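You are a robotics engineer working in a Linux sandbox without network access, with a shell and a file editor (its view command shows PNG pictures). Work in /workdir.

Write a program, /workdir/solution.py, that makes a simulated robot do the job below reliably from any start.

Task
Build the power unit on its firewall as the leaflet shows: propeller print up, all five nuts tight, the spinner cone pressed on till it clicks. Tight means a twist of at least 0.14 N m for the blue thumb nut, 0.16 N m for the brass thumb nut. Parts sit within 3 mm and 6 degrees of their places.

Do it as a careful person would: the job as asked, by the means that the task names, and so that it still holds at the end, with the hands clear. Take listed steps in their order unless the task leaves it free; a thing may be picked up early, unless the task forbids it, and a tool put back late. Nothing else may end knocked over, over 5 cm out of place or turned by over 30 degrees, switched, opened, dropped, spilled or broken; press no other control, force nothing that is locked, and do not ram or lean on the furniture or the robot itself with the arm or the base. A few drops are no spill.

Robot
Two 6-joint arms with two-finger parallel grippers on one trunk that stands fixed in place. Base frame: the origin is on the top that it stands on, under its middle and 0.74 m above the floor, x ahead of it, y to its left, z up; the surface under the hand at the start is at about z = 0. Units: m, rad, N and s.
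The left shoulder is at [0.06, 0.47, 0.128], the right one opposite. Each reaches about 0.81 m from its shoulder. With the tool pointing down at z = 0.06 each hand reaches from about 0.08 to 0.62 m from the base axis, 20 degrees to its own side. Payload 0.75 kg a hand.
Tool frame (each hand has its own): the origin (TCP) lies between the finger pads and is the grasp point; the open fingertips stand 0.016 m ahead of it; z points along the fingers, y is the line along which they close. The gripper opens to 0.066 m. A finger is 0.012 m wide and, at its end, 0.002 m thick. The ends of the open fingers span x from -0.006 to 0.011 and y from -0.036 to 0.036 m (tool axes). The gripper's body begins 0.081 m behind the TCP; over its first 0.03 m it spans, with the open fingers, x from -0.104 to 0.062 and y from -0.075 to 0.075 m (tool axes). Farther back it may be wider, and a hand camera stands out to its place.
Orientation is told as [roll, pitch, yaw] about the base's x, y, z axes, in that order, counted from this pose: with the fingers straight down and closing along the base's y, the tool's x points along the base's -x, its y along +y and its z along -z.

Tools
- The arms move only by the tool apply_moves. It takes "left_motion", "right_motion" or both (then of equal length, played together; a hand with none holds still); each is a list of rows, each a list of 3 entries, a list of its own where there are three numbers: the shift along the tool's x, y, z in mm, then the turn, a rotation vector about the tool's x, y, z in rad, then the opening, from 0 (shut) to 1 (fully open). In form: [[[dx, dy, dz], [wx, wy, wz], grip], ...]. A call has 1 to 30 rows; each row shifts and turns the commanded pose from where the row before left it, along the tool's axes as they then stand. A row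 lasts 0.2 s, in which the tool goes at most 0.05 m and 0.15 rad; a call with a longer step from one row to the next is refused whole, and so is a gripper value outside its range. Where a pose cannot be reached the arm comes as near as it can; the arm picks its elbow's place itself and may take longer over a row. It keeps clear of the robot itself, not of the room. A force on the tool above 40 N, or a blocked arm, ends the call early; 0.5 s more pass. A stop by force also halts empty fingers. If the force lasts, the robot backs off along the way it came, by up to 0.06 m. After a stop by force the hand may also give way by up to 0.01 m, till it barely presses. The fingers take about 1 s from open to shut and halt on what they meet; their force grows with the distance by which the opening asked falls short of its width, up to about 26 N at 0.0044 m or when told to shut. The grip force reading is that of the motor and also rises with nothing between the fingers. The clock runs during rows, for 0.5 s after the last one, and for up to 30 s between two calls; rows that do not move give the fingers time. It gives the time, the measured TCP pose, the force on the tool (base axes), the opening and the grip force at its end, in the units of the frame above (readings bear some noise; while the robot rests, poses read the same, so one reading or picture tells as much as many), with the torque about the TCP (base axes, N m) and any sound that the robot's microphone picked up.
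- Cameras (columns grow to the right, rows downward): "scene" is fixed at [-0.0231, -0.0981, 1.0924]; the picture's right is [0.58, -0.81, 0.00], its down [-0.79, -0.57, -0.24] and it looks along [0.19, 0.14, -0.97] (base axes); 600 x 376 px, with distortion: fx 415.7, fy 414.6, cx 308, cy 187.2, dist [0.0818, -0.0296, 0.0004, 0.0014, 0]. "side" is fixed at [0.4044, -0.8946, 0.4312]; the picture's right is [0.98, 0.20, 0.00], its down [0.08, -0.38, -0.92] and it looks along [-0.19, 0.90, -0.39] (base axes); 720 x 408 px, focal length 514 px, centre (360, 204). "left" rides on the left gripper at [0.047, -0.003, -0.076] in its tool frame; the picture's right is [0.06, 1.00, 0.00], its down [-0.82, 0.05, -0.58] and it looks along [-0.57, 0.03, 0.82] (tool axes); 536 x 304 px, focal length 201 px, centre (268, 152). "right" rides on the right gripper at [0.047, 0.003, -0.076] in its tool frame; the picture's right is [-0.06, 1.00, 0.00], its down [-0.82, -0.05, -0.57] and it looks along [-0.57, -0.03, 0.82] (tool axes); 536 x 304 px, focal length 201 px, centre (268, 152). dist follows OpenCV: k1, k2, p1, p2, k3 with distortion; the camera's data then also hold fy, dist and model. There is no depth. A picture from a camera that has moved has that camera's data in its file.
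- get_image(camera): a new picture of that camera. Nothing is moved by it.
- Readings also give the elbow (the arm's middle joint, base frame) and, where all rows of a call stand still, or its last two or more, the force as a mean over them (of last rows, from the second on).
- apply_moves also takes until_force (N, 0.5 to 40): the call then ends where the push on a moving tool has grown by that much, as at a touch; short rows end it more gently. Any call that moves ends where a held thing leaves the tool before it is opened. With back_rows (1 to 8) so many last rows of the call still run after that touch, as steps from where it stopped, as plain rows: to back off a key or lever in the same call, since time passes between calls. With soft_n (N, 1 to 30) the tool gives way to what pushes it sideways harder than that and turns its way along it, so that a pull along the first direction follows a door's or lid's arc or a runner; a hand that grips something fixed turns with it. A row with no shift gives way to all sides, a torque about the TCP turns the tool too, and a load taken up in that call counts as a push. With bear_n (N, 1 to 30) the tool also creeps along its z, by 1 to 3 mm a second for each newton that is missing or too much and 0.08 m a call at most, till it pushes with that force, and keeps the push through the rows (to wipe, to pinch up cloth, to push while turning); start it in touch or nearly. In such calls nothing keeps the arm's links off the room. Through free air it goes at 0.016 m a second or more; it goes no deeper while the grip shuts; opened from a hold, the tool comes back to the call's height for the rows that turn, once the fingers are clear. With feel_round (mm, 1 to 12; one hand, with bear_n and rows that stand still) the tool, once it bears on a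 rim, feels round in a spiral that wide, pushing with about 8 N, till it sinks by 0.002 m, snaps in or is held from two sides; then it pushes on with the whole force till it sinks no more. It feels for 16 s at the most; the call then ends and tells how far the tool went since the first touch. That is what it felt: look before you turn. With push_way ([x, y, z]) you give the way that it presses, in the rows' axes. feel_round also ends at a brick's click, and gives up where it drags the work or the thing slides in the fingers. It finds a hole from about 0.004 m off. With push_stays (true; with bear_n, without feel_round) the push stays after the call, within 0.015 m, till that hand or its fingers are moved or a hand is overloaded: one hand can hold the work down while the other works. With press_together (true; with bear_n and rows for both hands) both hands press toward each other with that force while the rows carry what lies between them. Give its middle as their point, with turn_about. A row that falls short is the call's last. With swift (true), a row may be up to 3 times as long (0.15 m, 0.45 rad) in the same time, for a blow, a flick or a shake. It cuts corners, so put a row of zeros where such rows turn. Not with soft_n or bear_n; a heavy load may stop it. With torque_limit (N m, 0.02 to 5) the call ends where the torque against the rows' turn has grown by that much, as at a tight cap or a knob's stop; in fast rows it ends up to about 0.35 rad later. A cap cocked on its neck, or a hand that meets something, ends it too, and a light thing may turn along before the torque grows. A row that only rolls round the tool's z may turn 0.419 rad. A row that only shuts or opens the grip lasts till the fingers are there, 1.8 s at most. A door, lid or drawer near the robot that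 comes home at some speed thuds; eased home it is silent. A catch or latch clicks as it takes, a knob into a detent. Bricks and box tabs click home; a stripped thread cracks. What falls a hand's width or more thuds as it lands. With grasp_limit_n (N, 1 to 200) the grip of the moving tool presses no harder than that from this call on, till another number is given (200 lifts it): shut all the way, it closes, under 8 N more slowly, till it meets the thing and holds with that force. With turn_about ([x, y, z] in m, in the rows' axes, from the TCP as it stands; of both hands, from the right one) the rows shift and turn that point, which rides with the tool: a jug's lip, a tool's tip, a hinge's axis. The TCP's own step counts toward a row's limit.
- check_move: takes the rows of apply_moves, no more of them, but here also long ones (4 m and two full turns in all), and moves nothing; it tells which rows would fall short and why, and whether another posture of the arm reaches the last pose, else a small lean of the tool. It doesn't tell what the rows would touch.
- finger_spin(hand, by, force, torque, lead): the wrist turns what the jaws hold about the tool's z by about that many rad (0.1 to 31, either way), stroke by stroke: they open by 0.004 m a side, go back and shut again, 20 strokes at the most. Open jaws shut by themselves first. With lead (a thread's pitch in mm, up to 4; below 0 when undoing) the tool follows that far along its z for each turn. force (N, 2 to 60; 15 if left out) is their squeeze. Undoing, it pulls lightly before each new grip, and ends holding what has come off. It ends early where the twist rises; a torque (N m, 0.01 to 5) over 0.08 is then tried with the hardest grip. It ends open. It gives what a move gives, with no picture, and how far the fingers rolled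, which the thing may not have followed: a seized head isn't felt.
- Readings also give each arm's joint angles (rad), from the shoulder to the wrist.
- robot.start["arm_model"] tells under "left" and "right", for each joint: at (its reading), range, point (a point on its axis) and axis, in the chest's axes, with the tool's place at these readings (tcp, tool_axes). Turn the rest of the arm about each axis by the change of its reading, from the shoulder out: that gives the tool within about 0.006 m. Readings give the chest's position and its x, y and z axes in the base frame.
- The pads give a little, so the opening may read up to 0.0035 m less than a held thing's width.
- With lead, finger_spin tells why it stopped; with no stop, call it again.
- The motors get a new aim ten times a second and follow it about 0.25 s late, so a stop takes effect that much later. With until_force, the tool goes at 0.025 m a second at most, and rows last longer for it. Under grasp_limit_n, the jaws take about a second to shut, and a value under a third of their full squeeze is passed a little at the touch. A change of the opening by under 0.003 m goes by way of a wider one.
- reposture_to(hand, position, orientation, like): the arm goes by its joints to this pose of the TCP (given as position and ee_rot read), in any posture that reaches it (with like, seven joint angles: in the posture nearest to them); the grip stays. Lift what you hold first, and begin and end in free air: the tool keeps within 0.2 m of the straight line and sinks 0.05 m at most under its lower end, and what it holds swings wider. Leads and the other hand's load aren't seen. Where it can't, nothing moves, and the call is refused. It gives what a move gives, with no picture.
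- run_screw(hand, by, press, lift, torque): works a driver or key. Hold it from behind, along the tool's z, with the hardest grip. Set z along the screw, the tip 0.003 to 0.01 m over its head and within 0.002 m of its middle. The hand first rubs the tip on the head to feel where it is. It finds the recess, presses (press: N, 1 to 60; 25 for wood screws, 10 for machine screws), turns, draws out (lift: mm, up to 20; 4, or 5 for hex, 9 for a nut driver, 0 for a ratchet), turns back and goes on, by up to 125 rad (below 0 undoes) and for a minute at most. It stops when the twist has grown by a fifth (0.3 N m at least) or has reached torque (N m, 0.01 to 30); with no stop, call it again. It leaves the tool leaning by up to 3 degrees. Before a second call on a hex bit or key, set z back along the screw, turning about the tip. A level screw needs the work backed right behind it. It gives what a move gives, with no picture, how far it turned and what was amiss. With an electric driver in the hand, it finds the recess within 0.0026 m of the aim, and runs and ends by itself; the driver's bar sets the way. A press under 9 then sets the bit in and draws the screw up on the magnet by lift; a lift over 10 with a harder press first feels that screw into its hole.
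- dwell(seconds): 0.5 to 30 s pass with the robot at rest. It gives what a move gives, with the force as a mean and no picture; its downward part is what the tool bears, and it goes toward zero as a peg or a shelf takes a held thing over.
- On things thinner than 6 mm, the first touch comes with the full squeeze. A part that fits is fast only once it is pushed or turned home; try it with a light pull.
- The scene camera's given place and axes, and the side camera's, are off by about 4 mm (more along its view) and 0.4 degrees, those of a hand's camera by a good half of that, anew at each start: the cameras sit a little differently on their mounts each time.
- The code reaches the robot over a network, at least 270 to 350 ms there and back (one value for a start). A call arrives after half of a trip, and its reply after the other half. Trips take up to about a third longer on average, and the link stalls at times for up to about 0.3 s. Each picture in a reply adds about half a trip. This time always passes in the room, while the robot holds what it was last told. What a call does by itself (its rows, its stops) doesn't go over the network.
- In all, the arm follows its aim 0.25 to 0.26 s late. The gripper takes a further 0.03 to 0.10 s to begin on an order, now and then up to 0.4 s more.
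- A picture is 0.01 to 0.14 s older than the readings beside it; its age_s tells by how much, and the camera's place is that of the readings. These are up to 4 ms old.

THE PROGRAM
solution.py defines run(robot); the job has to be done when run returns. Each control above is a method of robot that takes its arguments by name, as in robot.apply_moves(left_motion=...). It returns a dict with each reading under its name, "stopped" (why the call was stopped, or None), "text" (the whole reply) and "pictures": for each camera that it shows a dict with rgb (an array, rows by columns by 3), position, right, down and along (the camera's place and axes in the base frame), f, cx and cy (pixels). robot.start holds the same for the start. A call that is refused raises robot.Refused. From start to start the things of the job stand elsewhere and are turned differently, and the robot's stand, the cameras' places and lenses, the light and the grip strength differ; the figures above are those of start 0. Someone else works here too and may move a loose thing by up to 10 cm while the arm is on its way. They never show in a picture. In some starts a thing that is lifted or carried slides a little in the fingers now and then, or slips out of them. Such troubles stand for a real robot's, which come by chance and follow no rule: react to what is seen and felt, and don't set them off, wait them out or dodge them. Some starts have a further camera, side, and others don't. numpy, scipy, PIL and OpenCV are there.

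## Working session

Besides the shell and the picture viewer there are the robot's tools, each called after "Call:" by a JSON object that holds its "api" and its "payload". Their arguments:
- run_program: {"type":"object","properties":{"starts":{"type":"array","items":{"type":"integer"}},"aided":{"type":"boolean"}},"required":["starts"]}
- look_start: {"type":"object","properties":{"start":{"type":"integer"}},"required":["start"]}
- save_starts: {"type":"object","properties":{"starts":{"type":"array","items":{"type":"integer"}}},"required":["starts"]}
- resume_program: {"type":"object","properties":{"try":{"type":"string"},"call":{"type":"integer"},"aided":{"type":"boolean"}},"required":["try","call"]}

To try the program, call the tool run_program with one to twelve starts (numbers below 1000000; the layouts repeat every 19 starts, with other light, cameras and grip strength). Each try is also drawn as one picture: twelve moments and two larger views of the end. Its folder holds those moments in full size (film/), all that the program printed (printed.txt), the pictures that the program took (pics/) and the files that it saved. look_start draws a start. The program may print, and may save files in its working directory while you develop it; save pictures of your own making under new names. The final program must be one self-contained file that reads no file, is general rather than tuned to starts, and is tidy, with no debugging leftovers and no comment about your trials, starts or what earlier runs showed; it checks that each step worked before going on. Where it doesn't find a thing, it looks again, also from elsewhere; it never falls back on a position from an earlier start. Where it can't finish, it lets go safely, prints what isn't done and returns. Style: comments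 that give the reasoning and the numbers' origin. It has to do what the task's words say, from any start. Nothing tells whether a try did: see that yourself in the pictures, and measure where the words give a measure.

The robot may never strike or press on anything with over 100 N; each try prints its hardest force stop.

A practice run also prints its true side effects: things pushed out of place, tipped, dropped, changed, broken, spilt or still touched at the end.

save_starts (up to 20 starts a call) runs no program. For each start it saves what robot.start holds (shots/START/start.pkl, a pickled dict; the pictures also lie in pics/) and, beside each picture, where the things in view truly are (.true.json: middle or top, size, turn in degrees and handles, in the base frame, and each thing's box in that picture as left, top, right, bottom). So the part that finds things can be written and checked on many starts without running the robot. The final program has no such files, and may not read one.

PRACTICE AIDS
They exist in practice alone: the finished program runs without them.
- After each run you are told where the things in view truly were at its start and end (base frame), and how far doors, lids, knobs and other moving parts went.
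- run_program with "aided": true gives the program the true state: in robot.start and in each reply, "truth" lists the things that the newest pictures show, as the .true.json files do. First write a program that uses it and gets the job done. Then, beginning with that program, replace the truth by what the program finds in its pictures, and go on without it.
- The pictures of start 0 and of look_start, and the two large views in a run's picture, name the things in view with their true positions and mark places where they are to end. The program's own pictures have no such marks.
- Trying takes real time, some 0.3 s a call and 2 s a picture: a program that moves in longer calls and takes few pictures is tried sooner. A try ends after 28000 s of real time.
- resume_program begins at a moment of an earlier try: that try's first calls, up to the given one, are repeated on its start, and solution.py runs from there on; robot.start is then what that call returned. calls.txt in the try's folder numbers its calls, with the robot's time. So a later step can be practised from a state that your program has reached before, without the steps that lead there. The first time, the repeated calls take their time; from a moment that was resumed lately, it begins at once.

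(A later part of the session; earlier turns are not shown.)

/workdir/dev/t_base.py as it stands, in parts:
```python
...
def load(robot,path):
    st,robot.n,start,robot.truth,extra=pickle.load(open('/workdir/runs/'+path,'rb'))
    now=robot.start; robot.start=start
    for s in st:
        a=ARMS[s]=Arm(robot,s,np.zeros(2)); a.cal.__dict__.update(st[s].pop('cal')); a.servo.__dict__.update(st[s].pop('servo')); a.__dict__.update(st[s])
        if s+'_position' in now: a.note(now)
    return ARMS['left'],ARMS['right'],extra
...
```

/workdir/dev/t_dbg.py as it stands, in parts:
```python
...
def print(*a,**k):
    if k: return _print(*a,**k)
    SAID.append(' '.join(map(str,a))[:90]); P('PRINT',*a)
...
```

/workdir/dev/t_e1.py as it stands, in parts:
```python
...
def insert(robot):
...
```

```bash
cd /workdir && cat src/g_cell.py src/h_plan.py
```

```text
# ------------------------------------------------------------------------------------------------
# The work cell: both arms, what they have seen, and moves that keep clear of it.
# ------------------------------------------------------------------------------------------------
class Cell:
    STAND_GUESS = np.array([0.35, 0.01])     # in the base frame: the middle of the space that both arms reach
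    # Left-hand poses (x, y, z, yaw, lean) in the base frame, mirrored for the right: high above every
    # part, and unlike enough for the calibration to tell the joints' offsets apart.
    CALIBRATION = [(0.30, 0.12, 0.22, -45, 0), (0.30, 0.10, 0.18, -90, 0), (0.30, 0.23, 0.19, -90, -12),
                   (0.36, 0.22, 0.19, 0, 15), (0.25, 0.22, 0.19, 0, 0), (0.27, 0.33, 0.25, -40, 0)]
    PARKED = (0.26, 0.43, 0.22, -10, 0)

    def __init__(self, robot):
        self.robot = robot
        self.arms = [Arm(robot, side, self.STAND_GUESS) for side in ("left", "right")]
        self.parts = [Part(kind) for kind in KINDS for _ in range(kind.count)]
        self.fixed, self.visits = None, []
        self.stand = np.eye(4)   # how far the stand has crept; fitted parts and goals ride with it
        self.working = None      # the arm that isn't parked
        self.perch = None        # the joints, in free air, from which its hand has gone down
        self.held = None         # the part in its fingers, and the part's pose in the tool frame

    @staticmethod
    def posture(arm, x, y, z, yaw, lean):
        mirror = 1 if arm.side == "left" else -1
        return arm.joints(hand_pose(apply(arm.cal.foot(), [x, mirror * y, z]), mirror * yaw * DEG, lean * DEG))

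    def look(self, arm):
        """Takes a picture, which also refines the arm's calibration."""
        picture = self.robot.get_image(camera=arm.side)["pictures"][arm.side]
        q = arm.chain.solve(camera_pose(picture) @ inverse(arm.cal.mount), arm.q)
        C, cov = arm.cal.predict(q)
        view = View(picture, C)
        view.hide_fingers(arm.cal.tool(q), arm.opening)
        match = BoardMatch(view, self.stand)
        found = match.fit(C, cov) if arm.cal.sightings else match.first_fit(C, cov)
        if found:
            arm.cal.add(q, *found)
        view.tool = view.C @ inverse(arm.cal.eye())
        view.stand = match.stand_pose() if self.fixed is not None and length(view.C[:3, 3]) < 0.32 else None
        if view.stand is not None:
            # One view tells the stand's place within 0.4 mm; smaller changes are averaged.
            crept = difference(view.stand, self.stand)
            self.stand = nudged(self.stand, crept * (1 if length(crept[:2]) + 0.05 * abs(crept[5]) > 0.001 else 0.3))
        return view

    def calibrate(self):
        """Finds the stand, and each arm's errors. Gives the pictures taken once they were known."""
        views = []
        for arm in self.arms:
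            arm.through([self.posture(arm, *self.PARKED)])
        for arm in self.arms:
            for _ in range(3):
                for place in self.CALIBRATION:
                    arm.through([self.posture(arm, *place)])
                    views += [self.look(arm)][:len(arm.cal.sightings) > 2]
                if len(arm.cal.sightings) >= 5:
                    break
            else:
                raise Trouble("the firewall stand and its board were not found")
            arm.through([self.posture(arm, *self.PARKED)])
        self.fixed = fixed_solids(self.arms)
        for arm in self.arms:
            arm.keep_out = own_solids(self.arms)
        return views

    def solids(self, without=None):
        return np.vstack([self.fixed] + [ball_solids(part.balls) for part in self.parts if part is not without])

    def travel(self, arm, q, width=None):
        """Takes an arm to the joints q, opening its empty fingers to a width on the way. Only one arm
        works at a time; the other waits by its foot."""
        if self.working not in (None, arm):
            self.park()
        self.working = arm
        part, H = self.held or (None, None)
        balls = hand_balls(max(arm.opening, width or 0), placed(H, part.kind.balls) if part else np.zeros((0, 4)))
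        knots = route(arm, q, balls, np.vstack([self.solids(part), CLUTTER]))
        if width:
            arm.grip = min(width / OPEN, 1)
        self.perch = None
        arm.through(knots)
        self.perch = q

    def withdraw(self):
        """Takes the working hand straight up to the height from which it came down."""
        arm = self.working
        rise = 0 if self.perch is None else arm.cal.tool(self.perch)[2, 3] - arm.tool[2, 3]
        if rise > 0.003:
            arm.through(arm.straight(raised(arm.tool, rise), arm.q) or [self.perch], speed=0.5)

    def park(self):
        if self.working:
            self.travel(self.working, self.posture(self.working, *self.PARKED))
        self.working, self.perch = None, None

    def visit(self, point, distance, without=None, arms=None):
        """Takes a picture of a point, from a side that it hasn't been seen from if there is one.
        Gives a list of the one view, or of none."""
        def cost(option):
            arm, (own, yaw, q) = option
            again = sum(max(1.3 - abs(wrap(yaw - side)), 0) for place, side in self.visits if length(place - point) < 0.02)
            return own + 2.5 * again + 0.6 * abs(q - arm.q) @ REACH_PER_JOINT + 0.7 * (arm is not self.working)

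        solids = self.solids(without)
        options = [(arm, viewpoint) for arm in arms or self.arms for viewpoint in viewpoints(arm, point, solids, distance)]
        for arm, (_, yaw, q) in sorted(options, key=cost)[:3]:
            try:
                self.travel(arm, q, OPEN)
            except NoWay:
                continue
            self.visits = self.visits[-40:] + [(point, yaw)]
            return [self.look(arm)]
        return []

    def check_stand(self):
        """Looks at the stand till its place is confirmed."""
        views = [self.look(self.working)] if self.working else []
        for _ in range(3):
            if all(view.stand is None for view in views):
                views = self.visit(PLY_TOP * EZ, 0.22)

    def survey(self):
        """Looks over the whole table, each arm on its own side."""
        places = [(0.06, 0.44), (0.06, 0.26), (0.06, 0.08), (-0.12, 0.08), (-0.3, 0.08), (-0.3, 0.26), (-0.12, 0.26), (-0.12, 0.44)]
        return [view for arm, mirror in zip(self.arms, (1, -1)) for x, y in places
                for view in self.visit(np.array([x, mirror * y, BOARD_TOP]), 0.27, arms=[arm])]

    def refresh(self, views, near=None):
        """Finds missing parts in the views, and parts that have been moved to within 0.1 m of near."""
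        def free(point):
            solids = self.solids()
            solids[:len(self.fixed), 7] = 0
            return clearance(np.array([[*point[:2], floor_at(point) + 0.011, 0]]), solids[FLOORS:]) > 0.002

        def still_there(part):
            return sureness(fit_part(part.kind, part.pose, LOOSE, best_views(views, part.middle))) > SURE

        for kind in KINDS:
            loose = [part for part in self.parts if part.kind is kind and not part.fitted]
            if not loose or (near is None and all(part.pose is not None for part in loose)):
                continue
            places = [xy for xy in clue_places(kind, views) if free(xy)]
            places = [xy for xy, resident in zip(RESTS, (BACKPLATE, WASHER, PROPELLER))
                      if resident is kind and loose[0].pose is None] + places
            tried = 0
            for xy in places:
                missing = [part for part in loose if part.pose is None]
                seen = best_views(views, np.r_[xy, floor_at(xy) + kind.height / 2])
                if len(seen) < 2 or not (missing or near is not None and length(xy - near[:2]) < 0.1):
                    continue
                tried += 1
                if tried > (4 + 5 * kind.count if missing else 1 + kind.count // 2):
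                    break
                found = Part(kind, (fit := recognise(kind, xy, seen)).pose)
                if sureness(fit) > SURE and (free(found.middle) or floor_at(xy) == REST_TOP):
                    moved = [part for part in loose if part.pose is not None
                             and length(part.middle - found.middle) < 0.125 and not still_there(part)]
                    for part in (missing + sorted(moved, key=lambda part: length(part.middle - found.middle)))[:1]:
                        part.pose = found.pose

    def hunt(self, part, near=None, views=(), surveys=3):
        """Looks for a part: in the views at hand, about its last place, and then all over the table.
        Tells whether it was found."""
        def round_about():
            return [view for step in ring(0.09, 0, 5) for view in self.visit(np.r_[near[:2], BOARD_TOP] + step, 0.25)]

        def close_by():
            return [view for _ in range(2) for view in self.visit(np.r_[near[:2], BOARD_TOP], 0.27)]

        part.pose, views = None, list(views)
        for look_on in [list] + ([] if near is None else [close_by, round_about]) + [self.survey] * surveys:
            views += look_on()
            if views:
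                self.refresh(views)
            if part.pose is not None:
                return True
        return False

    def inspect(self, part):
        """Measures a loose part's pose from two sides, close by."""
        for _ in range(4):
            if part.pose is None and not self.hunt(part):
                raise Hopeless(f"a {part.kind.name} was not found")
            point, views = part.middle, []
            for count in (2, 1):
                views += [view for _ in range(count) for view in self.visit(point, 0.2, part)]
                fit = recognise(part.kind, point, views)
                if len(fit.shares) > 1 and np.sort(fit.shares)[-2:].mean() > SURE - 0.05:
                    part.pose = fit.pose
                    self.refresh(views, point)
                    return
            self.hunt(part, point, views, surveys=0)
        raise Trouble(f"a {part.kind.name} could not be seen well enough")


# ------------------------------------------------------------------------------------------------
# Planning a carry: which arm takes a part, from which side and at what lean, and where it goes.
# The hand always comes down and goes up straight, with its fingers closing along a level line.
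# ------------------------------------------------------------------------------------------------
# A tool pose in which the fingers take or leave a part, and the joints high above it.
Stance = namedtuple("Stance", "cost M high")
# hold: the tool in the part's frame; goal: the part's pose where it is left.
Carry = namedtuple("Carry", "cost arm hold pick put goal")
YAWS = np.arange(24) * 15 * DEG
LEANS = np.arange(-45, 61, 3.75) * DEG       # beyond these the hand's body would lie on the table
NUT_GRIP = np.array([0, 0, PINCH[2]])        # a nut that is to be turned sits on the last joint's axis
TOUCH = 0.0015                               # fingertips that must go lower than this are set on the floor


def spread(kind, leaving=False):
    """The opening with which the fingers come to a part, or leave it."""
    return min(kind.width + (0.012 if leaving else 0.018), OPEN)


def fingertips(kind, M):
    """How high the fingers' lowest points are above the floor when they hold a part."""
    tips = apply(M, np.vstack([finger_points(kind.width, side) for side in (1, -1)]))
    return (tips[:, 2] - floor_at(tips)).min()


def pinching(kind, P, yaw, lean):
    """The tool's pose that pinches a part, a little higher up if the fingertips would meet the floor."""
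    M = hand_pose(apply(P, kind.pinch * EZ), yaw, lean) @ pose(-PINCH)
    return raised(M, np.clip(min(0.002, kind.height / 4) - fingertips(kind, M), 0, 0.004))


def pin_top(kind):
    return STUD_TOP if kind in (SPACER, MOTOR, BLUE_NUT) else SHAFT_TOP


class Planner:
    """Plans for one part among all the others. With slack, the fingers may come so much too near to
    loose parts, and push them aside a little."""

    def __init__(self, cell, part, slack=0.0):
        self.arms, self.part, self.kind, self.slack = cell.arms, part, part.kind, slack
        self.solids = np.vstack([cell.fixed] + [ball_solids(other.balls - [0, 0, 0, 0 if other.fitted else slack])
                                                for other in cell.parts if other is not part])
        self.standing = self.solids[2:]      # all but the table and the board
        self.balls = [hand_balls(spread(part.kind, leaving)) for leaving in (False, True)]
        # A reversible part may stand on either end.
        self.ends = [part.pose] + [part.pose @ pose(self.kind.height * EZ, turn(np.pi * EX))] * self.kind.reversible

    def stance(self, arm, M, P, leaving, top=0.0):
        """None if the arm can't do M and the way up from it, till hand and part P are clear of top."""
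        if not 0.17 < length(apply(M, WRIST) - arm.shoulder) < arm.span:
            return None
        balls = placed(M, self.balls[leaving])
        # The margin may shrink by 1 mm here, and vanish where the fingertips are meant to touch the floor.
        if clearance(balls + [0, 0, 0.002 * (fingertips(self.kind, M) < TOUCH), 0], self.solids) < -0.001 - self.slack / 3:
            return None
        lowest = min((balls[:, 2] - balls[:, 3]).min(), apply(P, self.kind.points)[:, 2].min())
        rise = max(HIGH - lowest, top + 0.016 - P[2, 3], 0.02)
        q = arm.joints(M)
        high = None if q is None else arm.joints(raised(M, rise), q)
        if high is None:
            return None
        gap = min(clearance(balls + [0, 0, dz, 0], self.solids) for dz in (0.008, 0.03))
        gap = min(gap, body_clearance(arm, q, self.balls[leaving], self.solids),
                  arm_clearance(arm, high, self.balls[leaving], self.solids))
        if gap < -0.0005:
            return None
        return Stance(0.5 * (strain(q) + strain(high)) + 250 * max(0.006 - gap, 0), M, high)

    def direct(self, goal, most_lean):
        """The best carry that takes an upright part to its goal on a pin, or None."""
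        kind, P, best = self.kind, min(self.ends, key=tilt_of), None
        if tilt_of(P) > 3 * DEG:
            return None
        # The propeller's blades and the cone's slots leave two sides to hold them by.
        yaws = [0, np.pi] if kind.symmetry == 2 else YAWS
        for lean in np.array([0, 6, -6, 12, -12, 18, -18, 24, -24, 30, -30, 36]) * DEG:
            leaning = 4 * abs(lean)
            if abs(lean) > most_lean or best and best.cost < leaning + 0.2:
                break
            for arm in self.arms:
                puts = [(yaw, self.stance(arm, pinching(kind, goal, bearing(goal[:3, 0]) + yaw, lean), goal, True, pin_top(kind)))
                        for yaw in yaws]
                puts = [(yaw, put) for yaw, put in puts if put]
                for yaw in yaws if puts else ():
                    pick = self.stance(arm, pinching(kind, P, bearing(P[:3, 0]) + yaw, lean), P, False)
                    for other, put in puts if pick else ():
                        cost = leaning + pick.cost + 1.5 * put.cost
                        if abs(wrap((other - yaw) * kind.symmetry)) < 1e-6 and (not best or cost < best.cost):
                            best = Carry(cost, arm, inverse(P) @ pick.M, pick, put, goal @ pose(R=turn((other - yaw) * EZ)))
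        return best

    def over_nut(self):
        """The arm and the stance for turning a nut on its thread: upright if at all possible."""
        P = self.part.pose
        for lean in np.array([0, 2, 4, 7]) * DEG:
            options = [(arm, self.stance(arm, hand_pose(apply(P, self.kind.pinch * EZ), yaw, lean) @ pose(-NUT_GRIP), P, True))
                       for arm in self.arms for yaw in YAWS]
            if any(stance for _, stance in options):
                return min((option for option in options if option[1]), key=lambda option: option[1].cost)
        raise Hopeless(f"no hand can stand over a {self.kind.name}")

    def spots(self, arm, taker):
        """Level places with room round them, the handiest for both arms first."""
        radius, places = min(self.kind.radius, 0.06), []
        for xy in np.mgrid[-0.3:0.13:0.025, -0.45:0.46:0.025].reshape(2, -1).T:
            floors = floor_at(np.r_[xy, 0] + ring(radius + 0.012, 0, 8))
            far = np.array([length(xy - hand.shoulder[:2]) for hand in (arm, taker)])
            if np.ptp(floors) == 0 and floors[0] <= BOARD_TOP and far.max() < 0.66:
                gap = clearance(np.array([[*xy, floors[0] + z, radius] for z in (0.01, 0.07)]), self.standing)
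                if gap > 0.012:
                    awkward = (np.maximum(far - [0.5, 0.48], 0) + np.maximum(0.27 - far, 0)).sum()
                    places.append((15 * awkward + 40 * max(0.045 - gap, 0) + length(xy - self.part.middle[:2]), *xy, floors[0]))
        return [np.array(place[1:]) for place in sorted(places)[:30:3]]

    def picks(self, arm):
        """For each tilt that the part would have under an upright hand: the best way to take it."""
        best = {}
        for P in self.ends:
            axis = P[:3, 2]
            for yaw in YAWS + bearing(axis if tilt_of(P) % np.pi > 0.02 else P[:3, 0]):
                askew = abs(axis @ heading(yaw + np.pi / 2))
                along_blades = self.kind is not PROPELLER or abs(P[:3, 0] @ heading(yaw)) > 0.98
                for lean in LEANS[::2] if askew < 0.37 and along_blades else ():
                    M = pinching(self.kind, P, yaw, lean)
                    pick = self.stance(arm, M, P, False)
                    if not pick and self.kind.height > 0.01 and 3 * DEG < tilt_of(P) < 177 * DEG:
                        pick = self.stance(arm, raised(M, 0.0025), P, False)      # clear of what it leans on
                    key = round(wrap(lean + np.arctan2(axis @ heading(yaw), axis[2])) / (7.5 * DEG))
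                    if pick and (cost := pick.cost + 1.5 * abs(lean) + 8 * askew) < best.get(key, [np.inf])[0]:
                        best[key] = cost, arm, pick, inverse(P) @ pick.M
        return list(best.values())

    def righting(self, P):
        """The cost of taking the part, lying at P, with the hand leaning far towards its top."""
        stances = [self.stance(arm, pinching(self.kind, P, bearing(P[:3, 2]) + yaw, lean * DEG), P, False)
                   for arm in self.arms for yaw, lean in ((np.pi, 37.5), (0, -37.5))]
        return min([6] + [stance.cost / 2 for stance in stances if stance])

    def aside(self, goal, picks=None):
        """The best carry that stands the part upright on a free spot, from where the arm that is best
        placed for the goal can take it. If it can't be turned that far, it is left lying there.
        Picks are given for a part that is in the fingers already, and must be put down in any case."""
        kind, options = self.kind, []
        taker = min(self.arms, key=lambda arm: length(goal[:3, 3] - arm.shoulder))
        # It falls upright while its pinched point is over its foot; half of that angle is used.
        tolerance = 0.55 * np.arctan2(length(kind.points[kind.points[:, 2] < 0.001, :2]).max(), max(kind.pinch, kind.radius / 2))
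        for cost, arm, pick, hold in picks or sum(map(self.picks, self.arms), []):
            for lean in LEANS:
                tilt = tilt_of(hand_pose(np.zeros(3), 0, lean) @ inverse(hold))
                rest = min([0, *kind.resting], key=lambda rest: abs(tilt - rest * DEG))
                off = abs(tilt - rest * DEG)
                if picks or off < (8 * DEG if rest else tolerance):
                    options.append((cost + 1.5 * abs(lean) + 2 * off / tolerance + rest / 12 + 0.5 * (arm is not taker),
                                    arm, pick, hold, lean, rest))
        spots = {arm: self.spots(arm, taker) or self.spots(arm, arm) for arm in self.arms}
        best, refused = None, set()
        for cost, arm, pick, hold, lean, rest in sorted(options, key=lambda option: option[0])[:200]:
            if best and best.cost < cost + 0.6:
                break
            before = best
            for rank, spot in enumerate(() if (arm, lean) in refused else spots[arm]):
                for yaw in YAWS[::2]:
                    P = on_floor(kind, spot, hand_pose(spot, yaw, lean)[:3, :3] @ hold[:3, :3].T, spot[2])
                    # Fingers that reach below a thin part's foot meet the floor first.
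                    P = raised(P, max(0.0008 - fingertips(kind, P @ hold), 0))
                    put = self.stance(arm, P @ hold, P, True)
                    total = cost + put.cost + 0.1 * rank if put else np.inf
                    if total < (best.cost if best else np.inf) and clearance(placed(P, kind.balls), self.standing) > 0.008:
                        total += self.righting(P) if rest else 0
                        best = best if best and best.cost < total else Carry(total, arm, hold, pick, put, P)
                if best is not before and rank >= 1 and (not rest or best.cost < cost + 4):
                    break
            if best is None and abs(lean) > 30 * DEG:
                refused.add((arm, lean))
        return best
```

```bash
cd /workdir && cat src/i_job.py
```

```text
# ------------------------------------------------------------------------------------------------
# The job.
# ------------------------------------------------------------------------------------------------
# The leaflet's steps. foot: the height down to which a part slides. For a nut also the height at
# which it is seated, its thread's pitch, and the twist (N m) that the task asks for.
Step = namedtuple("Step", "kind foot seat pitch twist", defaults=(None, None, None))
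LEAFLET = [Step(SPACER, PLY_TOP), Step(MOTOR, 0.059), Step(BLUE_NUT, 0.068, 0.063, 0.0008, 0.14),
           Step(BACKPLATE, 0.103), Step(PROPELLER, 0.107), Step(WASHER, 0.118),
           Step(BRASS_NUT, 0.129, 0.121, 0.00125, 0.16), Step(CONE, 0.107)]
STROKE = 2.8     # the last joint turns about 3 rad either way


def doubt(kind, P, tool, shift, slide, pivot):
    """The covariance of a held part's pose: it is centred between the pads, known within shift along
    them, and may have slid down and pivoted about the line along which they close."""
    across = tool[:3, 1]
    lever = apply(P, kind.middle[:3, 3]) - apply(tool, PINCH)
    along_pads = np.eye(3) - np.outer(across, across)
    ways = [np.r_[slide * along_pads[2], 0, 0, 0], pivot * np.r_[np.cross(across, lever), across],
            np.r_[0, 0, 0, (DEG + pivot) * P[:3, 2]]]
    cov = np.diag([0.2 * MM] * 3 + [0.3 * DEG] * 3) ** 2 + sum(np.outer(way, way) for way in ways)
    cov[:3, :3] += shift ** 2 * along_pads
    return cov


class Job:
    def __init__(self, robot):
        self.cell = Cell(robot)
        self.done = []

    # ---- Taking and leaving a part ----

    def check_hold(self, kind):
        # The pads give, so the opening reads about 1.5 mm less than the part's width.
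        if not -0.0035 - kind.taper < self.cell.working.opening + 0.0015 - kind.width < 0.0035:
            raise Trouble(f"the fingers don't hold the {kind.name}")

    def take(self, part, carry):
        cell, arm, kind = self.cell, carry.arm, part.kind
        part.pose = carry.pick.M @ inverse(carry.hold)
        cell.travel(arm, carry.pick.high, spread(kind))
        arm.line(raised(carry.pick.M, min(0.03, arm.tool[2, 3] - carry.pick.M[2, 3])))
        fit = fit_part(kind, part.pose, np.diag([0.001, 0.001, 0.0003, DEG, DEG, DEG]) ** 2, [cell.look(arm)], (0.002, 0, 0))
        if fit.shares.max(initial=1 - len(fit.shares)) < 0.2:
            raise Trouble(f"the {kind.name} has been moved")
        target = apply(carry.pick.M, PINCH)
        arm.glide(PINCH, target + 0.006 * EZ, step=0.008)
        arm.settle(PINCH, target, 0.001, 0.0012)
        if fingertips(kind, carry.pick.M) < TOUCH:
            arm.bear(1, 0.002)       # a thin part that lies flat is taken with the fingertips on the floor
        arm.set_grip(0)
        self.check_hold(kind)
        # The pads centre the part and set its axis along them.
        H = inverse(arm.tool) @ part.pose @ pose(kind.pinch * EZ)
        H = nudged(H, np.r_[0, -H[1, 3], 0, swing(H[:3, 2], unit(H[:3, 2] * [1, 0, 1]))])
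        cell.held = part, H @ pose(-kind.pinch * EZ)
        arm.servo.add_load(kind.weight)
        cell.withdraw()
        self.check_hold(kind)

    def let_go(self):
        cell, arm = self.cell, self.cell.working
        part, H = cell.held
        part.pose, cell.held = arm.tool @ H, None
        arm.servo.add_load(-part.kind.weight)
        arm.set_grip(spread(part.kind, leaving=True))
        cell.withdraw()

    def free_hand(self):
        """Opens the working hand's fingers a little, if they are shut, and takes it up into free air."""
        arm = self.cell.working
        if arm and arm.grip == 0:
            arm.set_grip(max(arm.opening + 0.008, 0.02))
        if arm:
            self.cell.withdraw()

    def gauge(self):
        """Measures how the part sits in the fingers. Gives its pose in the tool frame as the arm's
        readings have it, which takes in what error is left in them here."""
        cell, arm = self.cell, self.cell.working
        part, H = cell.held
        view = cell.look(arm)
        P = view.tool @ H
        fit, slid = (fit_part(part.kind, P, doubt(part.kind, P, view.tool, *spreads), [view], reaches, halo=0.7)
                     for spreads, reaches in [((0.0004, 0.001, 0.5 * DEG), (0.002, 0, 0)),
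                                              ((0.001, 0.005, 8 * DEG), (0.008, 0.004, 0.002, 0, 0))])
        if slid.merit > 1.15 * fit.merit + 2:
            fit = slid
        if fit.shares.max(initial=0) > 0.3:
            P = fit.pose
        cell.held = part, inverse(view.tool) @ P
        return inverse(arm.tool) @ P

    def put_down(self, carry):
        """Sets the held part on the free spot that the carry ends at."""
        cell, arm = self.cell, carry.arm
        cell.travel(arm, carry.put.high)
        part, H = cell.held[0], self.gauge()
        lowest = apply(carry.put.M @ H, part.kind.points)[:, 2].min()
        M = raised(carry.put.M, max(apply(carry.goal, part.kind.points)[:, 2].min() - lowest, -0.001))
        arm.line(raised(M, 0.015))
        arm.glide(PINCH, apply(M, PINCH) + 0.003 * EZ)
        arm.bear(2, 0.008)
        self.let_go()
        part.pose = raised(part.pose, floor_at(part.middle) - apply(part.pose, part.kind.points)[:, 2].min())

    # ---- Putting a part on its pin ----

    def thread(self, carry):
        """Lowers the held part over its pin till it bears on its seat. If it stands on the pin's end
        instead, it is measured anew, and then aimed a little to one side after another."""
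        cell, arm = self.cell, carry.arm
        kind = cell.held[0].kind
        top = pin_top(kind)
        cell.travel(arm, carry.put.high)
        for aside in np.vstack([np.zeros((2, 3)), ring(0.0012, 0, 4)]):
            self.check_hold(kind)
            H = self.gauge()
            goal = cell.stand @ carry.goal
            foot, xy = H[:3, 3], (goal[:3, 3] + aside)[:2]
            if tilt_of(arm.tool @ H) > 15 * DEG:
                raise Trouble(f"the {kind.name} has turned in the fingers")
            arm.line(pose([*xy, top + 0.011], goal[:3, :3]) @ inverse(H))
            # Going on downward keeps each joint on the same side of its friction.
            for above in (0.007, 0.004, 0.003, 0.003, 0.003):
                at = apply(arm.tool, foot)
                if length(at[:2] - xy) < 0.0004 and at[2] < top + 0.0055:
                    break
                arm.glide(foot, np.r_[xy, np.clip(at[2] - 0.001, top + 0.002, top + above)])
            arm.glide(foot, np.r_[xy, top - 0.006], free=False)
            if self.press_home(kind, foot, goal):
                return
            cell.withdraw()
        raise Trouble(f"the {kind.name} does not go on")

    def press_home(self, kind, foot, goal):
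        """Tells whether the part, which has just been led on to its pin, has gone all the way down."""
        def left():
            return apply(arm.tool, foot)[2] - goal[2, 3]

        arm, entered = self.cell.working, pin_top(kind) - 0.003 - goal[2, 3]
        if left() > entered:
            arm.bear(3, 0.006)
            if left() > entered:
                return False
        arm.heard = ""
        if left() > 0.012:
            arm.glide(foot, goal[:3, 3] + 0.005 * EZ, free=False)
        if kind is CONE:
            # It has play on its seat and snaps only near the middle. A harder push would tilt the hand.
            for newtons, options in [(6, {}), (8, {"feel_round": 5}), (15, {})]:
                arm.bear(newtons, left() + 0.003, **options)
                if "snap" in arm.heard or "click" in arm.heard:
                    return True
            return False
        for newtons in (2, 6):
            arm.bear(newtons, left() + 0.003)
            # Fingertips that reach below a thin part's foot may meet what it goes on first.
            if left() < 0.002 + max(0.0045 - kind.pinch, 0):
                self.check_hold(kind)
                return True
        return False

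    def on_pin(self, part):
        """Looks at a part that should be on its pin. Gives the pose that it has there, or None."""
        cov = np.diag([0.0006, 0.0006, 0.003, DEG, DEG, 3 * DEG]) ** 2
        cell = self.cell
        views = [cell.look(cell.working)]
        for more in (2, 0):
            P = cell.stand @ part.pose
            fit = fit_part(part.kind.on_pin, P, cov, views, (0.004, 0.002, 0, 0), halo=0.7)
            if fit.shares.max(initial=0) > 0.4 and length(difference(fit.pose, P)[:2]) < 0.002:
                return inverse(cell.stand) @ fit.pose
            views += [view for _ in range(more) for view in cell.visit(part.middle, 0.2, part)]
        return None

    def plan(self, part, goal, moves):
        """The next carry for a part, and whether it ends on the pin. A steep lean is precise enough
        for a pin only as a last resort, so at first the part is rather handed on to the other arm."""
        for slack in (0, 0.003, 0.007):
            planner = Planner(self.cell, part, slack)
            if carry := planner.direct(goal, (26 if moves < 2 else 40) * DEG):
                return carry, True
            if carry := planner.aside(goal):
                return carry, False
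            if carry := planner.direct(goal, 40 * DEG):
                return carry, True
        raise Trouble(f"no hand can take the {part.kind.name} where it lies")

    def fit(self, part, goal):
        """Brings a part to its goal: by way of free spots if it has to be set upright or handed on."""
        cell, moves, mishaps, upset = self.cell, 0, 0, False
        while mishaps < 7 and moves < 8:
            try:
                if upset and self.recover(goal):
                    return
                upset = False
                cell.inspect(part)
                carry, final = self.plan(part, goal, moves)
                self.take(part, carry)
                if not final:
                    self.put_down(carry)
                    moves += 1
                    continue
                self.thread(carry)
                self.let_go()
                while part.kind is CONE and "pop" in carry.arm.heard and mishaps < 7:
                    mishaps += 1     # it has come off its catch, and sits loosely in its place
                    self.take(part, carry._replace(pick=carry.put._replace(M=cell.stand @ carry.put.M)))
                    self.thread(carry)
                    self.let_go()
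                # It was felt going home. If it doesn't show there, it must not show nearby either.
                part.pose = carry.goal
                seen = self.on_pin(part)
                if seen is not None or not cell.hunt(part, goal[:3, 3], surveys=0):
                    part.pose, part.fitted = carry.goal if seen is None else seen, True
                    return
                mishaps += 1
            except Trouble as trouble:
                print(f"{trouble}; trying again")
                mishaps, upset = mishaps + 1, True
        raise Hopeless(f"the {part.kind.name} could not be put on")

    def recover(self, goal):
        """Gets the working hand back up into free air, empty. Tells whether the part that it held has
        slid on to its goal by itself."""
        cell, arm = self.cell, self.cell.working
        if not cell.held:
            self.free_hand()
            return False
        part, H = cell.held
        part.pose = arm.tool @ H
        if arm.opening > 0.005:
            cell.withdraw()
            carry = Planner(cell, part).aside(goal, [(0, arm, None, inverse(H))])
            if not carry:
                raise Hopeless(f"there is no place to put the {part.kind.name} down")
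            self.put_down(carry)
            return False
        cell.held, fell_from = None, part.middle
        arm.servo.add_load(-part.kind.weight)
        cell.withdraw()
        if cell.hunt(part, fell_from, surveys=0) or length((fell_from - goal[:3, 3])[:2]) > 0.02:
            return False
        part.pose = goal
        part.pose = self.on_pin(part)
        part.fitted = part.pose is not None
        return part.fitted

    # ---- Tightening a nut ----

    def regrip(self, nut, point, angle):
        """Opens the fingers, rolls the last joint back to an angle, and shuts them with the nut at a
        point of the tool frame. The arm drifts as it rolls, so it is centred before and after."""
        cell, arm = self.cell, self.cell.working
        target = apply(cell.stand @ nut.pose, (nut.kind.pinch + 0.001) * EZ)
        arm.set_grip(nut.kind.width + 0.005)      # any wider, and the fingers would brush the motor's shaft
        arm.settle(NUT_GRIP, target, 0.0015, 0.002)
        arm.rest()
        if not arm.roll(angle - arm.rolled, torque_limit=0.2):
            raise Trouble(f"the fingers have caught beside a {nut.kind.name}")
        arm.settle(point, target, 0.001, 0.0013)
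        arm.rest()
        arm.set_grip(0)
        self.check_hold(nut.kind)

    def tighten(self, nut, step):
        """Turns a stiff nut on in small steps, reading the twist. Tells whether it is tight, or else
        runs freely. The reading holds 0.02 N m of the wrist's friction and as much noise; the pads
        slip at 0.2 to 0.3 N m, so they can't strip the thread."""
        arm, most = self.cell.working, 0.0
        # Slipping pads squeeze the nut out along the tool's x. So it is held in their middle, and with
        # the tool's x along the arm, whose friction then resists; and each grip is a short one.
        for angle in (-0.3, -0.6, 0.0):
            self.regrip(nut, PINCH, angle)
            start, twist = arm.tool, 0.0
            for _ in range(12):
                arm.roll(0.06, step=0.04)
                most, twist = max(most, (twist + arm.twist) / 2), arm.twist
                if most > step.twist + 0.1 or length(difference(arm.tool, start)[:2]) > 0.003:
                    break
            if not 0.08 < most < step.twist + 0.055:
                break
        if 0.08 < most < step.twist + 0.03:
            raise Trouble(f"the fingers slip on a {nut.kind.name}")
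        return most > 0.08

    def spin_down(self, nut, step):
        """Turns a nut, stroke by stroke, till it is tight; its pose follows the thread."""
        cell = self.cell
        arm, stance = Planner(cell, nut).over_nut()
        cell.travel(arm, stance.high, spread(nut.kind, leaving=True))
        arm.line(raised(cell.stand @ stance.M, 0.015))
        cell.look(arm)
        target = apply(cell.stand @ stance.M, NUT_GRIP)
        arm.glide(NUT_GRIP, target + 0.005 * EZ)
        arm.settle(NUT_GRIP, target + 0.001 * EZ, 0.001, 0.0015)
        per_radian, gripped = step.pitch / (2 * np.pi), False
        for _ in range(30):
            if not gripped or arm.rolled > STROKE - 0.3:
                self.regrip(nut, NUT_GRIP, -STROKE)
            # A fast stroke stops 0.35 rad late, so the last 2.3 rad are made in short and slow ones.
            before, ahead = arm.rolled, (nut.pose[2, 3] - step.seat) / per_radian - 2.3
            angle, pace = (ahead, 0.41) if ahead > 0.3 else (1.0, 0.11)
            gripped = arm.roll(min(angle, STROKE - before), pace, torque_limit=0.12) and arm.twist < 0.11
            nut.pose[2, 3] = max(nut.pose[2, 3] - (arm.rolled - before) * per_radian, step.seat)
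            if not gripped and self.tighten(nut, step):
                arm.set_grip(nut.kind.width + 0.006)
                cell.withdraw()
                return
        raise Trouble(f"a {nut.kind.name} does not get tight")

    def screw(self, nut, step):
        cell = self.cell
        xy = STUDS[length(STUDS - nut.pose[:2, 3]).argmin()] if nut.kind is BLUE_NUT else np.zeros(2)
        nut.pose = pose([*xy, step.foot])
        for attempt in range(6):
            try:
                if attempt:
                    self.free_hand()
                    cell.check_stand()
                self.spin_down(nut, step)
                cell.check_stand()
                # Stiffness well short of the thread's end may be a caught finger: it is tried twice more.
                if nut.pose[2, 3] < step.seat + 0.7 * step.pitch or attempt >= 2:
                    return
                print(f"a {nut.kind.name} is stiff too early; trying again")
            except Trouble as trouble:
                print(f"{trouble}; trying again")
        raise Hopeless(f"a {nut.kind.name} could not be tightened")

    # ---- The whole ----

    def do(self, step):
        def leftness(point):
            return np.subtract(*(length((point - arm.shoulder)[:2]) for arm in reversed(cell.arms)))

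        cell, kind = self.cell, step.kind
        parts = [part for part in cell.parts if part.kind is kind]
        # The leaflet shows the blades across the stand, and the cone's slots go over the blades.
        yaw = {PROPELLER: np.pi / 2, CONE: bearing(self.part(PROPELLER).pose[:3, 0]) if kind is CONE else 0}.get(kind, 0)
        goals = [pose([*xy, step.foot], turn(yaw * EZ)) for xy in (STUDS if kind.count == 4 else [(0, 0)])]
        # The part that lies farthest to the left goes on the stud that is farthest to the left.
        for goal in sorted(goals, key=lambda goal: -leftness(goal[:3, 3])):
            self.fit(max((part for part in parts if not part.fitted),
                         key=lambda part: -1 if part.pose is None else leftness(part.middle)), goal)
        for nut in sorted(parts, key=lambda nut: leftness(nut.middle)) if step.pitch else ():
            self.screw(nut, step)
        self.done.append(step)

    def part(self, kind):
        return next(part for part in self.cell.parts if part.kind is kind)

    def build(self):
        cell = self.cell
        views = cell.calibrate()
        for _ in range(2):
            views += cell.survey()
            cell.refresh(views)
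            if all(part.pose is not None for part in cell.parts):
                break
        for step in LEAFLET:
            self.do(step)

    def leave(self):
        """Lets go of whatever is still held, low over what lies below it, and takes the hands away."""
        cell, arm = self.cell, self.cell.working
        for _ in range(3):
            try:
                if cell.held and arm.opening > 0.005:
                    for _ in range(2):
                        arm.bear(3, 0.075)
                    self.let_go()
                cell.held = None
                self.free_hand()
                return cell.park()
            except Trouble as trouble:
                print(f"{trouble}; trying again")


def run(robot):
    job = Job(robot)
    try:
        job.build()
    except (Trouble, Hopeless) as trouble:
        print(f"Stopped: {trouble}.")
    job.leave()
    left = [step.kind.name for step in LEAFLET if step not in job.done]
    print("Not done: " + ", ".join(left) + "." if left else "The power unit is built.")
```

```bash
cd /workdir && python3 - <<'E'
import sys; sys.path.insert(0,'dev'); sys.path.insert(0,'.')
import pickle
st,ps=pickle.load(open('v/lay5.pkl','rb'))
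print([(n, P is None) for n,P in ps])
E
cat dev/mk.py; cat dev/t_dbg.py dev/t_job.py
```

```text
[('motor', False), ('cone', False), ('propeller', False), ('blue nut', False), ('blue nut', False), ('blue nut', False), ('blue nut', False), ('backplate', False), ('brass nut', False), ('washer', False), ('spacer', False), ('spacer', False), ('spacer', False), ('spacer', True)]
import sys,glob
parts=sorted(glob.glob('/workdir/src/*.py'))
txt=''.join(open(p).read() for p in parts)
open('/workdir/dev/core.py','w').write(txt)
if len(sys.argv)>1: txt+=''.join(open(a).read() for a in sys.argv[1:])
open('/workdir/solution.py','w').write(txt.rstrip()+'\n')
import pickle,time,os,sys,traceback
LOG=[]
go=run
START=int(os.getcwd().split('start')[-1]) if 'start' in os.getcwd() else -1
OUT=open('out.txt','w',buffering=1) if START>=0 else sys.stdout
SPY=[None]
def P(*a): print('%d %.0f %.0f'%(SPY[0].n,SPY[0].t,time.process_time()),*a,file=OUT)
class Spy:
    def __init__(s,r): s.r=r; s.start=r.start; s.Refused=r.Refused; s.n=0; s.t=0; s.truth=r.start.get('truth'); SPY[0]=s; s.last=None
    def __getattr__(s,n):
        def f(**k):
            o=getattr(s.r,n)(**k); s.n+=1; s.t=o.get('t',s.t); s.last=o
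            LOG.append((n,k,{a:b for a,b in o.items() if a not in('pictures','truth')}))
            if o.get('truth'): s.truth=o['truth']
            b=brief(o).split('|',1)
            if n!='get_image' and len(b)>1: P('   >>',b[1][:260])
            return o
        return f
def brief(r):
    return ' | '.join(l for l in r['text'].split('\n') if not l.startswith(('left_','right_','chest','left joints','right joints'))).replace('; the commanded pose is now the measured one','')
TAG=['']; SAID=[]; _print=print
def print(*a,**k):
    if k: return _print(*a,**k)
    SAID.append(' '.join(map(str,a))[:90]); P('PRINT',*a)
_look=Cell.look
def look(self,arm):
    k=len(arm.cal.sightings); pred=arm.cal.camera(arm.q)[0]
    view=_look(self,arm); d=difference(view.C,pred); pic=self.robot.last['pictures'][arm.side]
    if len(arm.cal.sightings)==k or abs(d[:3]).max()>0.001: P('   look',arm.side,len(arm.cal.sightings)>k,(d[:3]/MM).round(1),(d[3:]/DEG).round(2))
    pic=dict(pic); pic['png']=cv2.imencode('.png',pic.pop('rgb'))[1]
    LOG.append(('view',arm.side,dict(pic=pic,C=view.C,tool=view.tool,opening=arm.opening,tag=TAG[0] or sys._getframe(1).f_code.co_name,n=self.robot.n,truth=self.robot.last.get('truth'),ok=len(arm.cal.sightings)>k)))
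    view.n=self.robot.n
    return view
Cell.look=look
def truths(robot,name,truth=None):
    st=[t for t in robot.start['truth'] if 'stand' in t['name']][0]
    return [(np.array(t['centre'])-np.r_[st['centre'][:2],0],t) for t in (truth or robot.start['truth']) if name in t['name']]
def run(robot):
    robot=Spy(robot); np.set_printoptions(suppress=True,linewidth=200)
    try: go(robot)
    except Exception: P(traceback.format_exc()); print('CRASH')
    finally: P('END'); _print(*SAID[-3:],'| t %.0f'%robot.t,sep=' ; '); pickle.dump((robot.start,LOG),open('log.pkl','wb'))
NAME={SPACER:'spacer',MOTOR:'electric',BLUE_NUT:'blue',BACKPLATE:'backplate',PROPELLER:'wooden',WASHER:'washer',BRASS_NUT:'brass',CONE:'cone'}
def r1(x,n=1): return np.round(x,n).tolist()
def versus(kind,Pz):
    R=SPY[0]
    if Pz is None: return 'None'
    m=apply(Pz,kind.middle[:3,3]); s='at %s tilt %.1f'%(r1(m/MM),tilt_of(Pz)/DEG)+(' yaw %.1f'%(bearing(Pz[:3,0])/DEG) if kind.symmetry else '')
    if not R.start.get('truth'): return s
    c=truths(R,NAME[kind],R.truth)
    if not c: return s+' (no truth)'
    q,t=min(c,key=lambda c:length(c[0]-m))
    return s+' ERR %s true tilt %d'%(r1((m-q)/MM),t['tilt'])+(' dyaw %.1f'%(wrap(bearing(Pz[:3,0])-t['yaw']*DEG,2*np.pi/kind.symmetry)/DEG) if kind.symmetry else '')
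def wrapm(cls,name,before=None,after=None):
    f=getattr(cls,name)
    def g(self,*a,**k):
        if before: before(self,*a,**k)
        o=f(self,*a,**k)
        if after: after(self,o,*a,**k)
        return o
    setattr(cls,name,g)
FITS=[]
_fit=fit_part
def fit_part(kind,prior,cov,views,*a,**k):
    o=_fit(kind,prior,cov,views,*a,**k); who=sys._getframe(1).f_code.co_name
    who='gauge' if who=='<genexpr>' else who
    if who in('take','gauge','on_pin'):
        P('     fit',who,r1(o.shares,2),'merit %.0f'%o.merit,'d',r1(difference(o.pose,prior)[:3]/MM),r1(difference(o.pose,prior)[3:]/DEG))
        LOG.append(('fit',who,dict(kind=kind.name,prior=prior,cov=cov,n=[v.n for v in views],pose=o.pose,shares=o.shares)))
    return o
lean=lambda M: np.arccos(-M[2,2])/DEG
AIM=[None]
wrapm(Cell,'inspect',lambda s,p:P('INSPECT',p.kind.name),lambda s,o,p:P('  inspected',versus(p.kind,p.pose)))
wrapm(Cell,'hunt',lambda s,p,*a,**k:P('  HUNT',p.kind.name,a[:1],k),lambda s,o,p,*a,**k:P('  hunted',o,versus(p.kind,p.pose)))
wrapm(Cell,'survey',lambda s:P('SURVEY',[p.kind.name for p in s.parts if p.pose is None][:3]))
wrapm(Job,'plan',None,lambda s,o,*a:P('  plan','direct' if o[1] else 'ASIDE',o[0].arm.side,'cost %.1f lean %.0f/%.0f'%(o[0].cost,lean(o[0].pick.M),lean(o[0].put.M)),'goal',r1(o[0].goal[:3,3]/MM),'tilt %.0f'%(tilt_of(o[0].goal)/DEG),'q',r1(o[0].put.high,2)))
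wrapm(Job,'take',None,lambda s,o,p,c:P('  taken opening',c.arm.opening,'pinch',r1(apply(s.cell.held[1],p.kind.pinch*EZ)/MM)))
wrapm(Job,'gauge',None,lambda s,o:P('  gauged',versus(s.cell.held[0].kind,s.cell.working.tool@o),'bias',r1((o[:3,3]-s.cell.held[1][:3,3])/MM)))
wrapm(Job,'press_home',None,lambda s,o,k,f,g:P('  pressed',o,r1((apply(s.cell.working.tool,f)-g[:3,3])/MM)))
wrapm(Job,'on_pin',None,lambda s,o,p:P('  on_pin',versus(p.kind,o if o is not None else p.pose),'' if o is not None else 'NOT SEEN'))
wrapm(Job,'spin_down',lambda s,n,st:P('SCREW',n.kind.name,r1(n.pose[:3,3]/MM)))
def _rg(s,o,n,pt,a):
    AIM[0]=pt,apply(s.cell.stand@n.pose,(n.kind.pinch+0.001)*EZ); P('    regrip z %.2f'%(n.pose[2,3]/MM),'off',r1((apply(s.cell.working.tool,pt)-AIM[0][1])/MM),s.cell.working.opening)
wrapm(Job,'regrip',None,_rg)
wrapm(Job,'tighten',None,lambda s,o,n,st:P('  tighten',o))
def _st(s,o):
    R=SPY[0]; t=[t for t in R.truth or [] if 'stand' in t['name']]; s0=[t for t in R.start.get('truth') or [] if 'stand' in t['name']]
    P('  stand',r1(difference(s.stand,np.eye(4))[[0,1,5]]/[MM,MM,DEG]),t and (r1((np.array(t[0]['centre'])-s0[0]['centre'])[:2]/MM),t[0]['yaw']-s0[0]['yaw']))
wrapm(Cell,'check_stand',None,_st)
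wrapm(Job,'recover',lambda s,g:P('  RECOVER',s.cell.working and s.cell.working.opening))
wrapm(Job,'put_down',None,lambda s,o,c:P('  put down'))
wrapm(Job,'do',lambda s,st:P('STEP',st.kind.name),lambda s,o,st:[P('   state',p.kind.name,versus(p.kind,p.pose)) for p in s.cell.parts if p.kind is PROPELLER and p.fitted])
def _g(s,o,point,target,*a,**k):
    AIM[0]=point,target; P('     glide to z %.1f off'%(target[2]/MM),r1((apply(s.tool,point)-target)/MM),'F',r1(s.force))
wrapm(Arm,'glide',None,_g)
wrapm(Arm,'bear',None,lambda s,o,n,w,**k:P('     bear',n,k or '','%.1f'%(w/MM),'off',r1((apply(s.tool,AIM[0][0])-AIM[0][1])/MM),'F',r1(s.force)))
def _r(s,o,a,*b,**k):
    if a>0: P('     roll %.2f'%a,o,'at %.2f tw %.3f'%(s.rolled,s.twist),'tip',r1((apply(s.tool,AIM[0][0])-AIM[0][1])/MM),'F',r1(s.force),s.opening)
wrapm(Arm,'roll',None,_r)
```

```bash
cd /workdir && python3 dev/mk.py dev/t_dbg.py dev/t_job.py && python3 -c "import ast;ast.parse(open('solution.py').read())"
```

```text
(no output)
```

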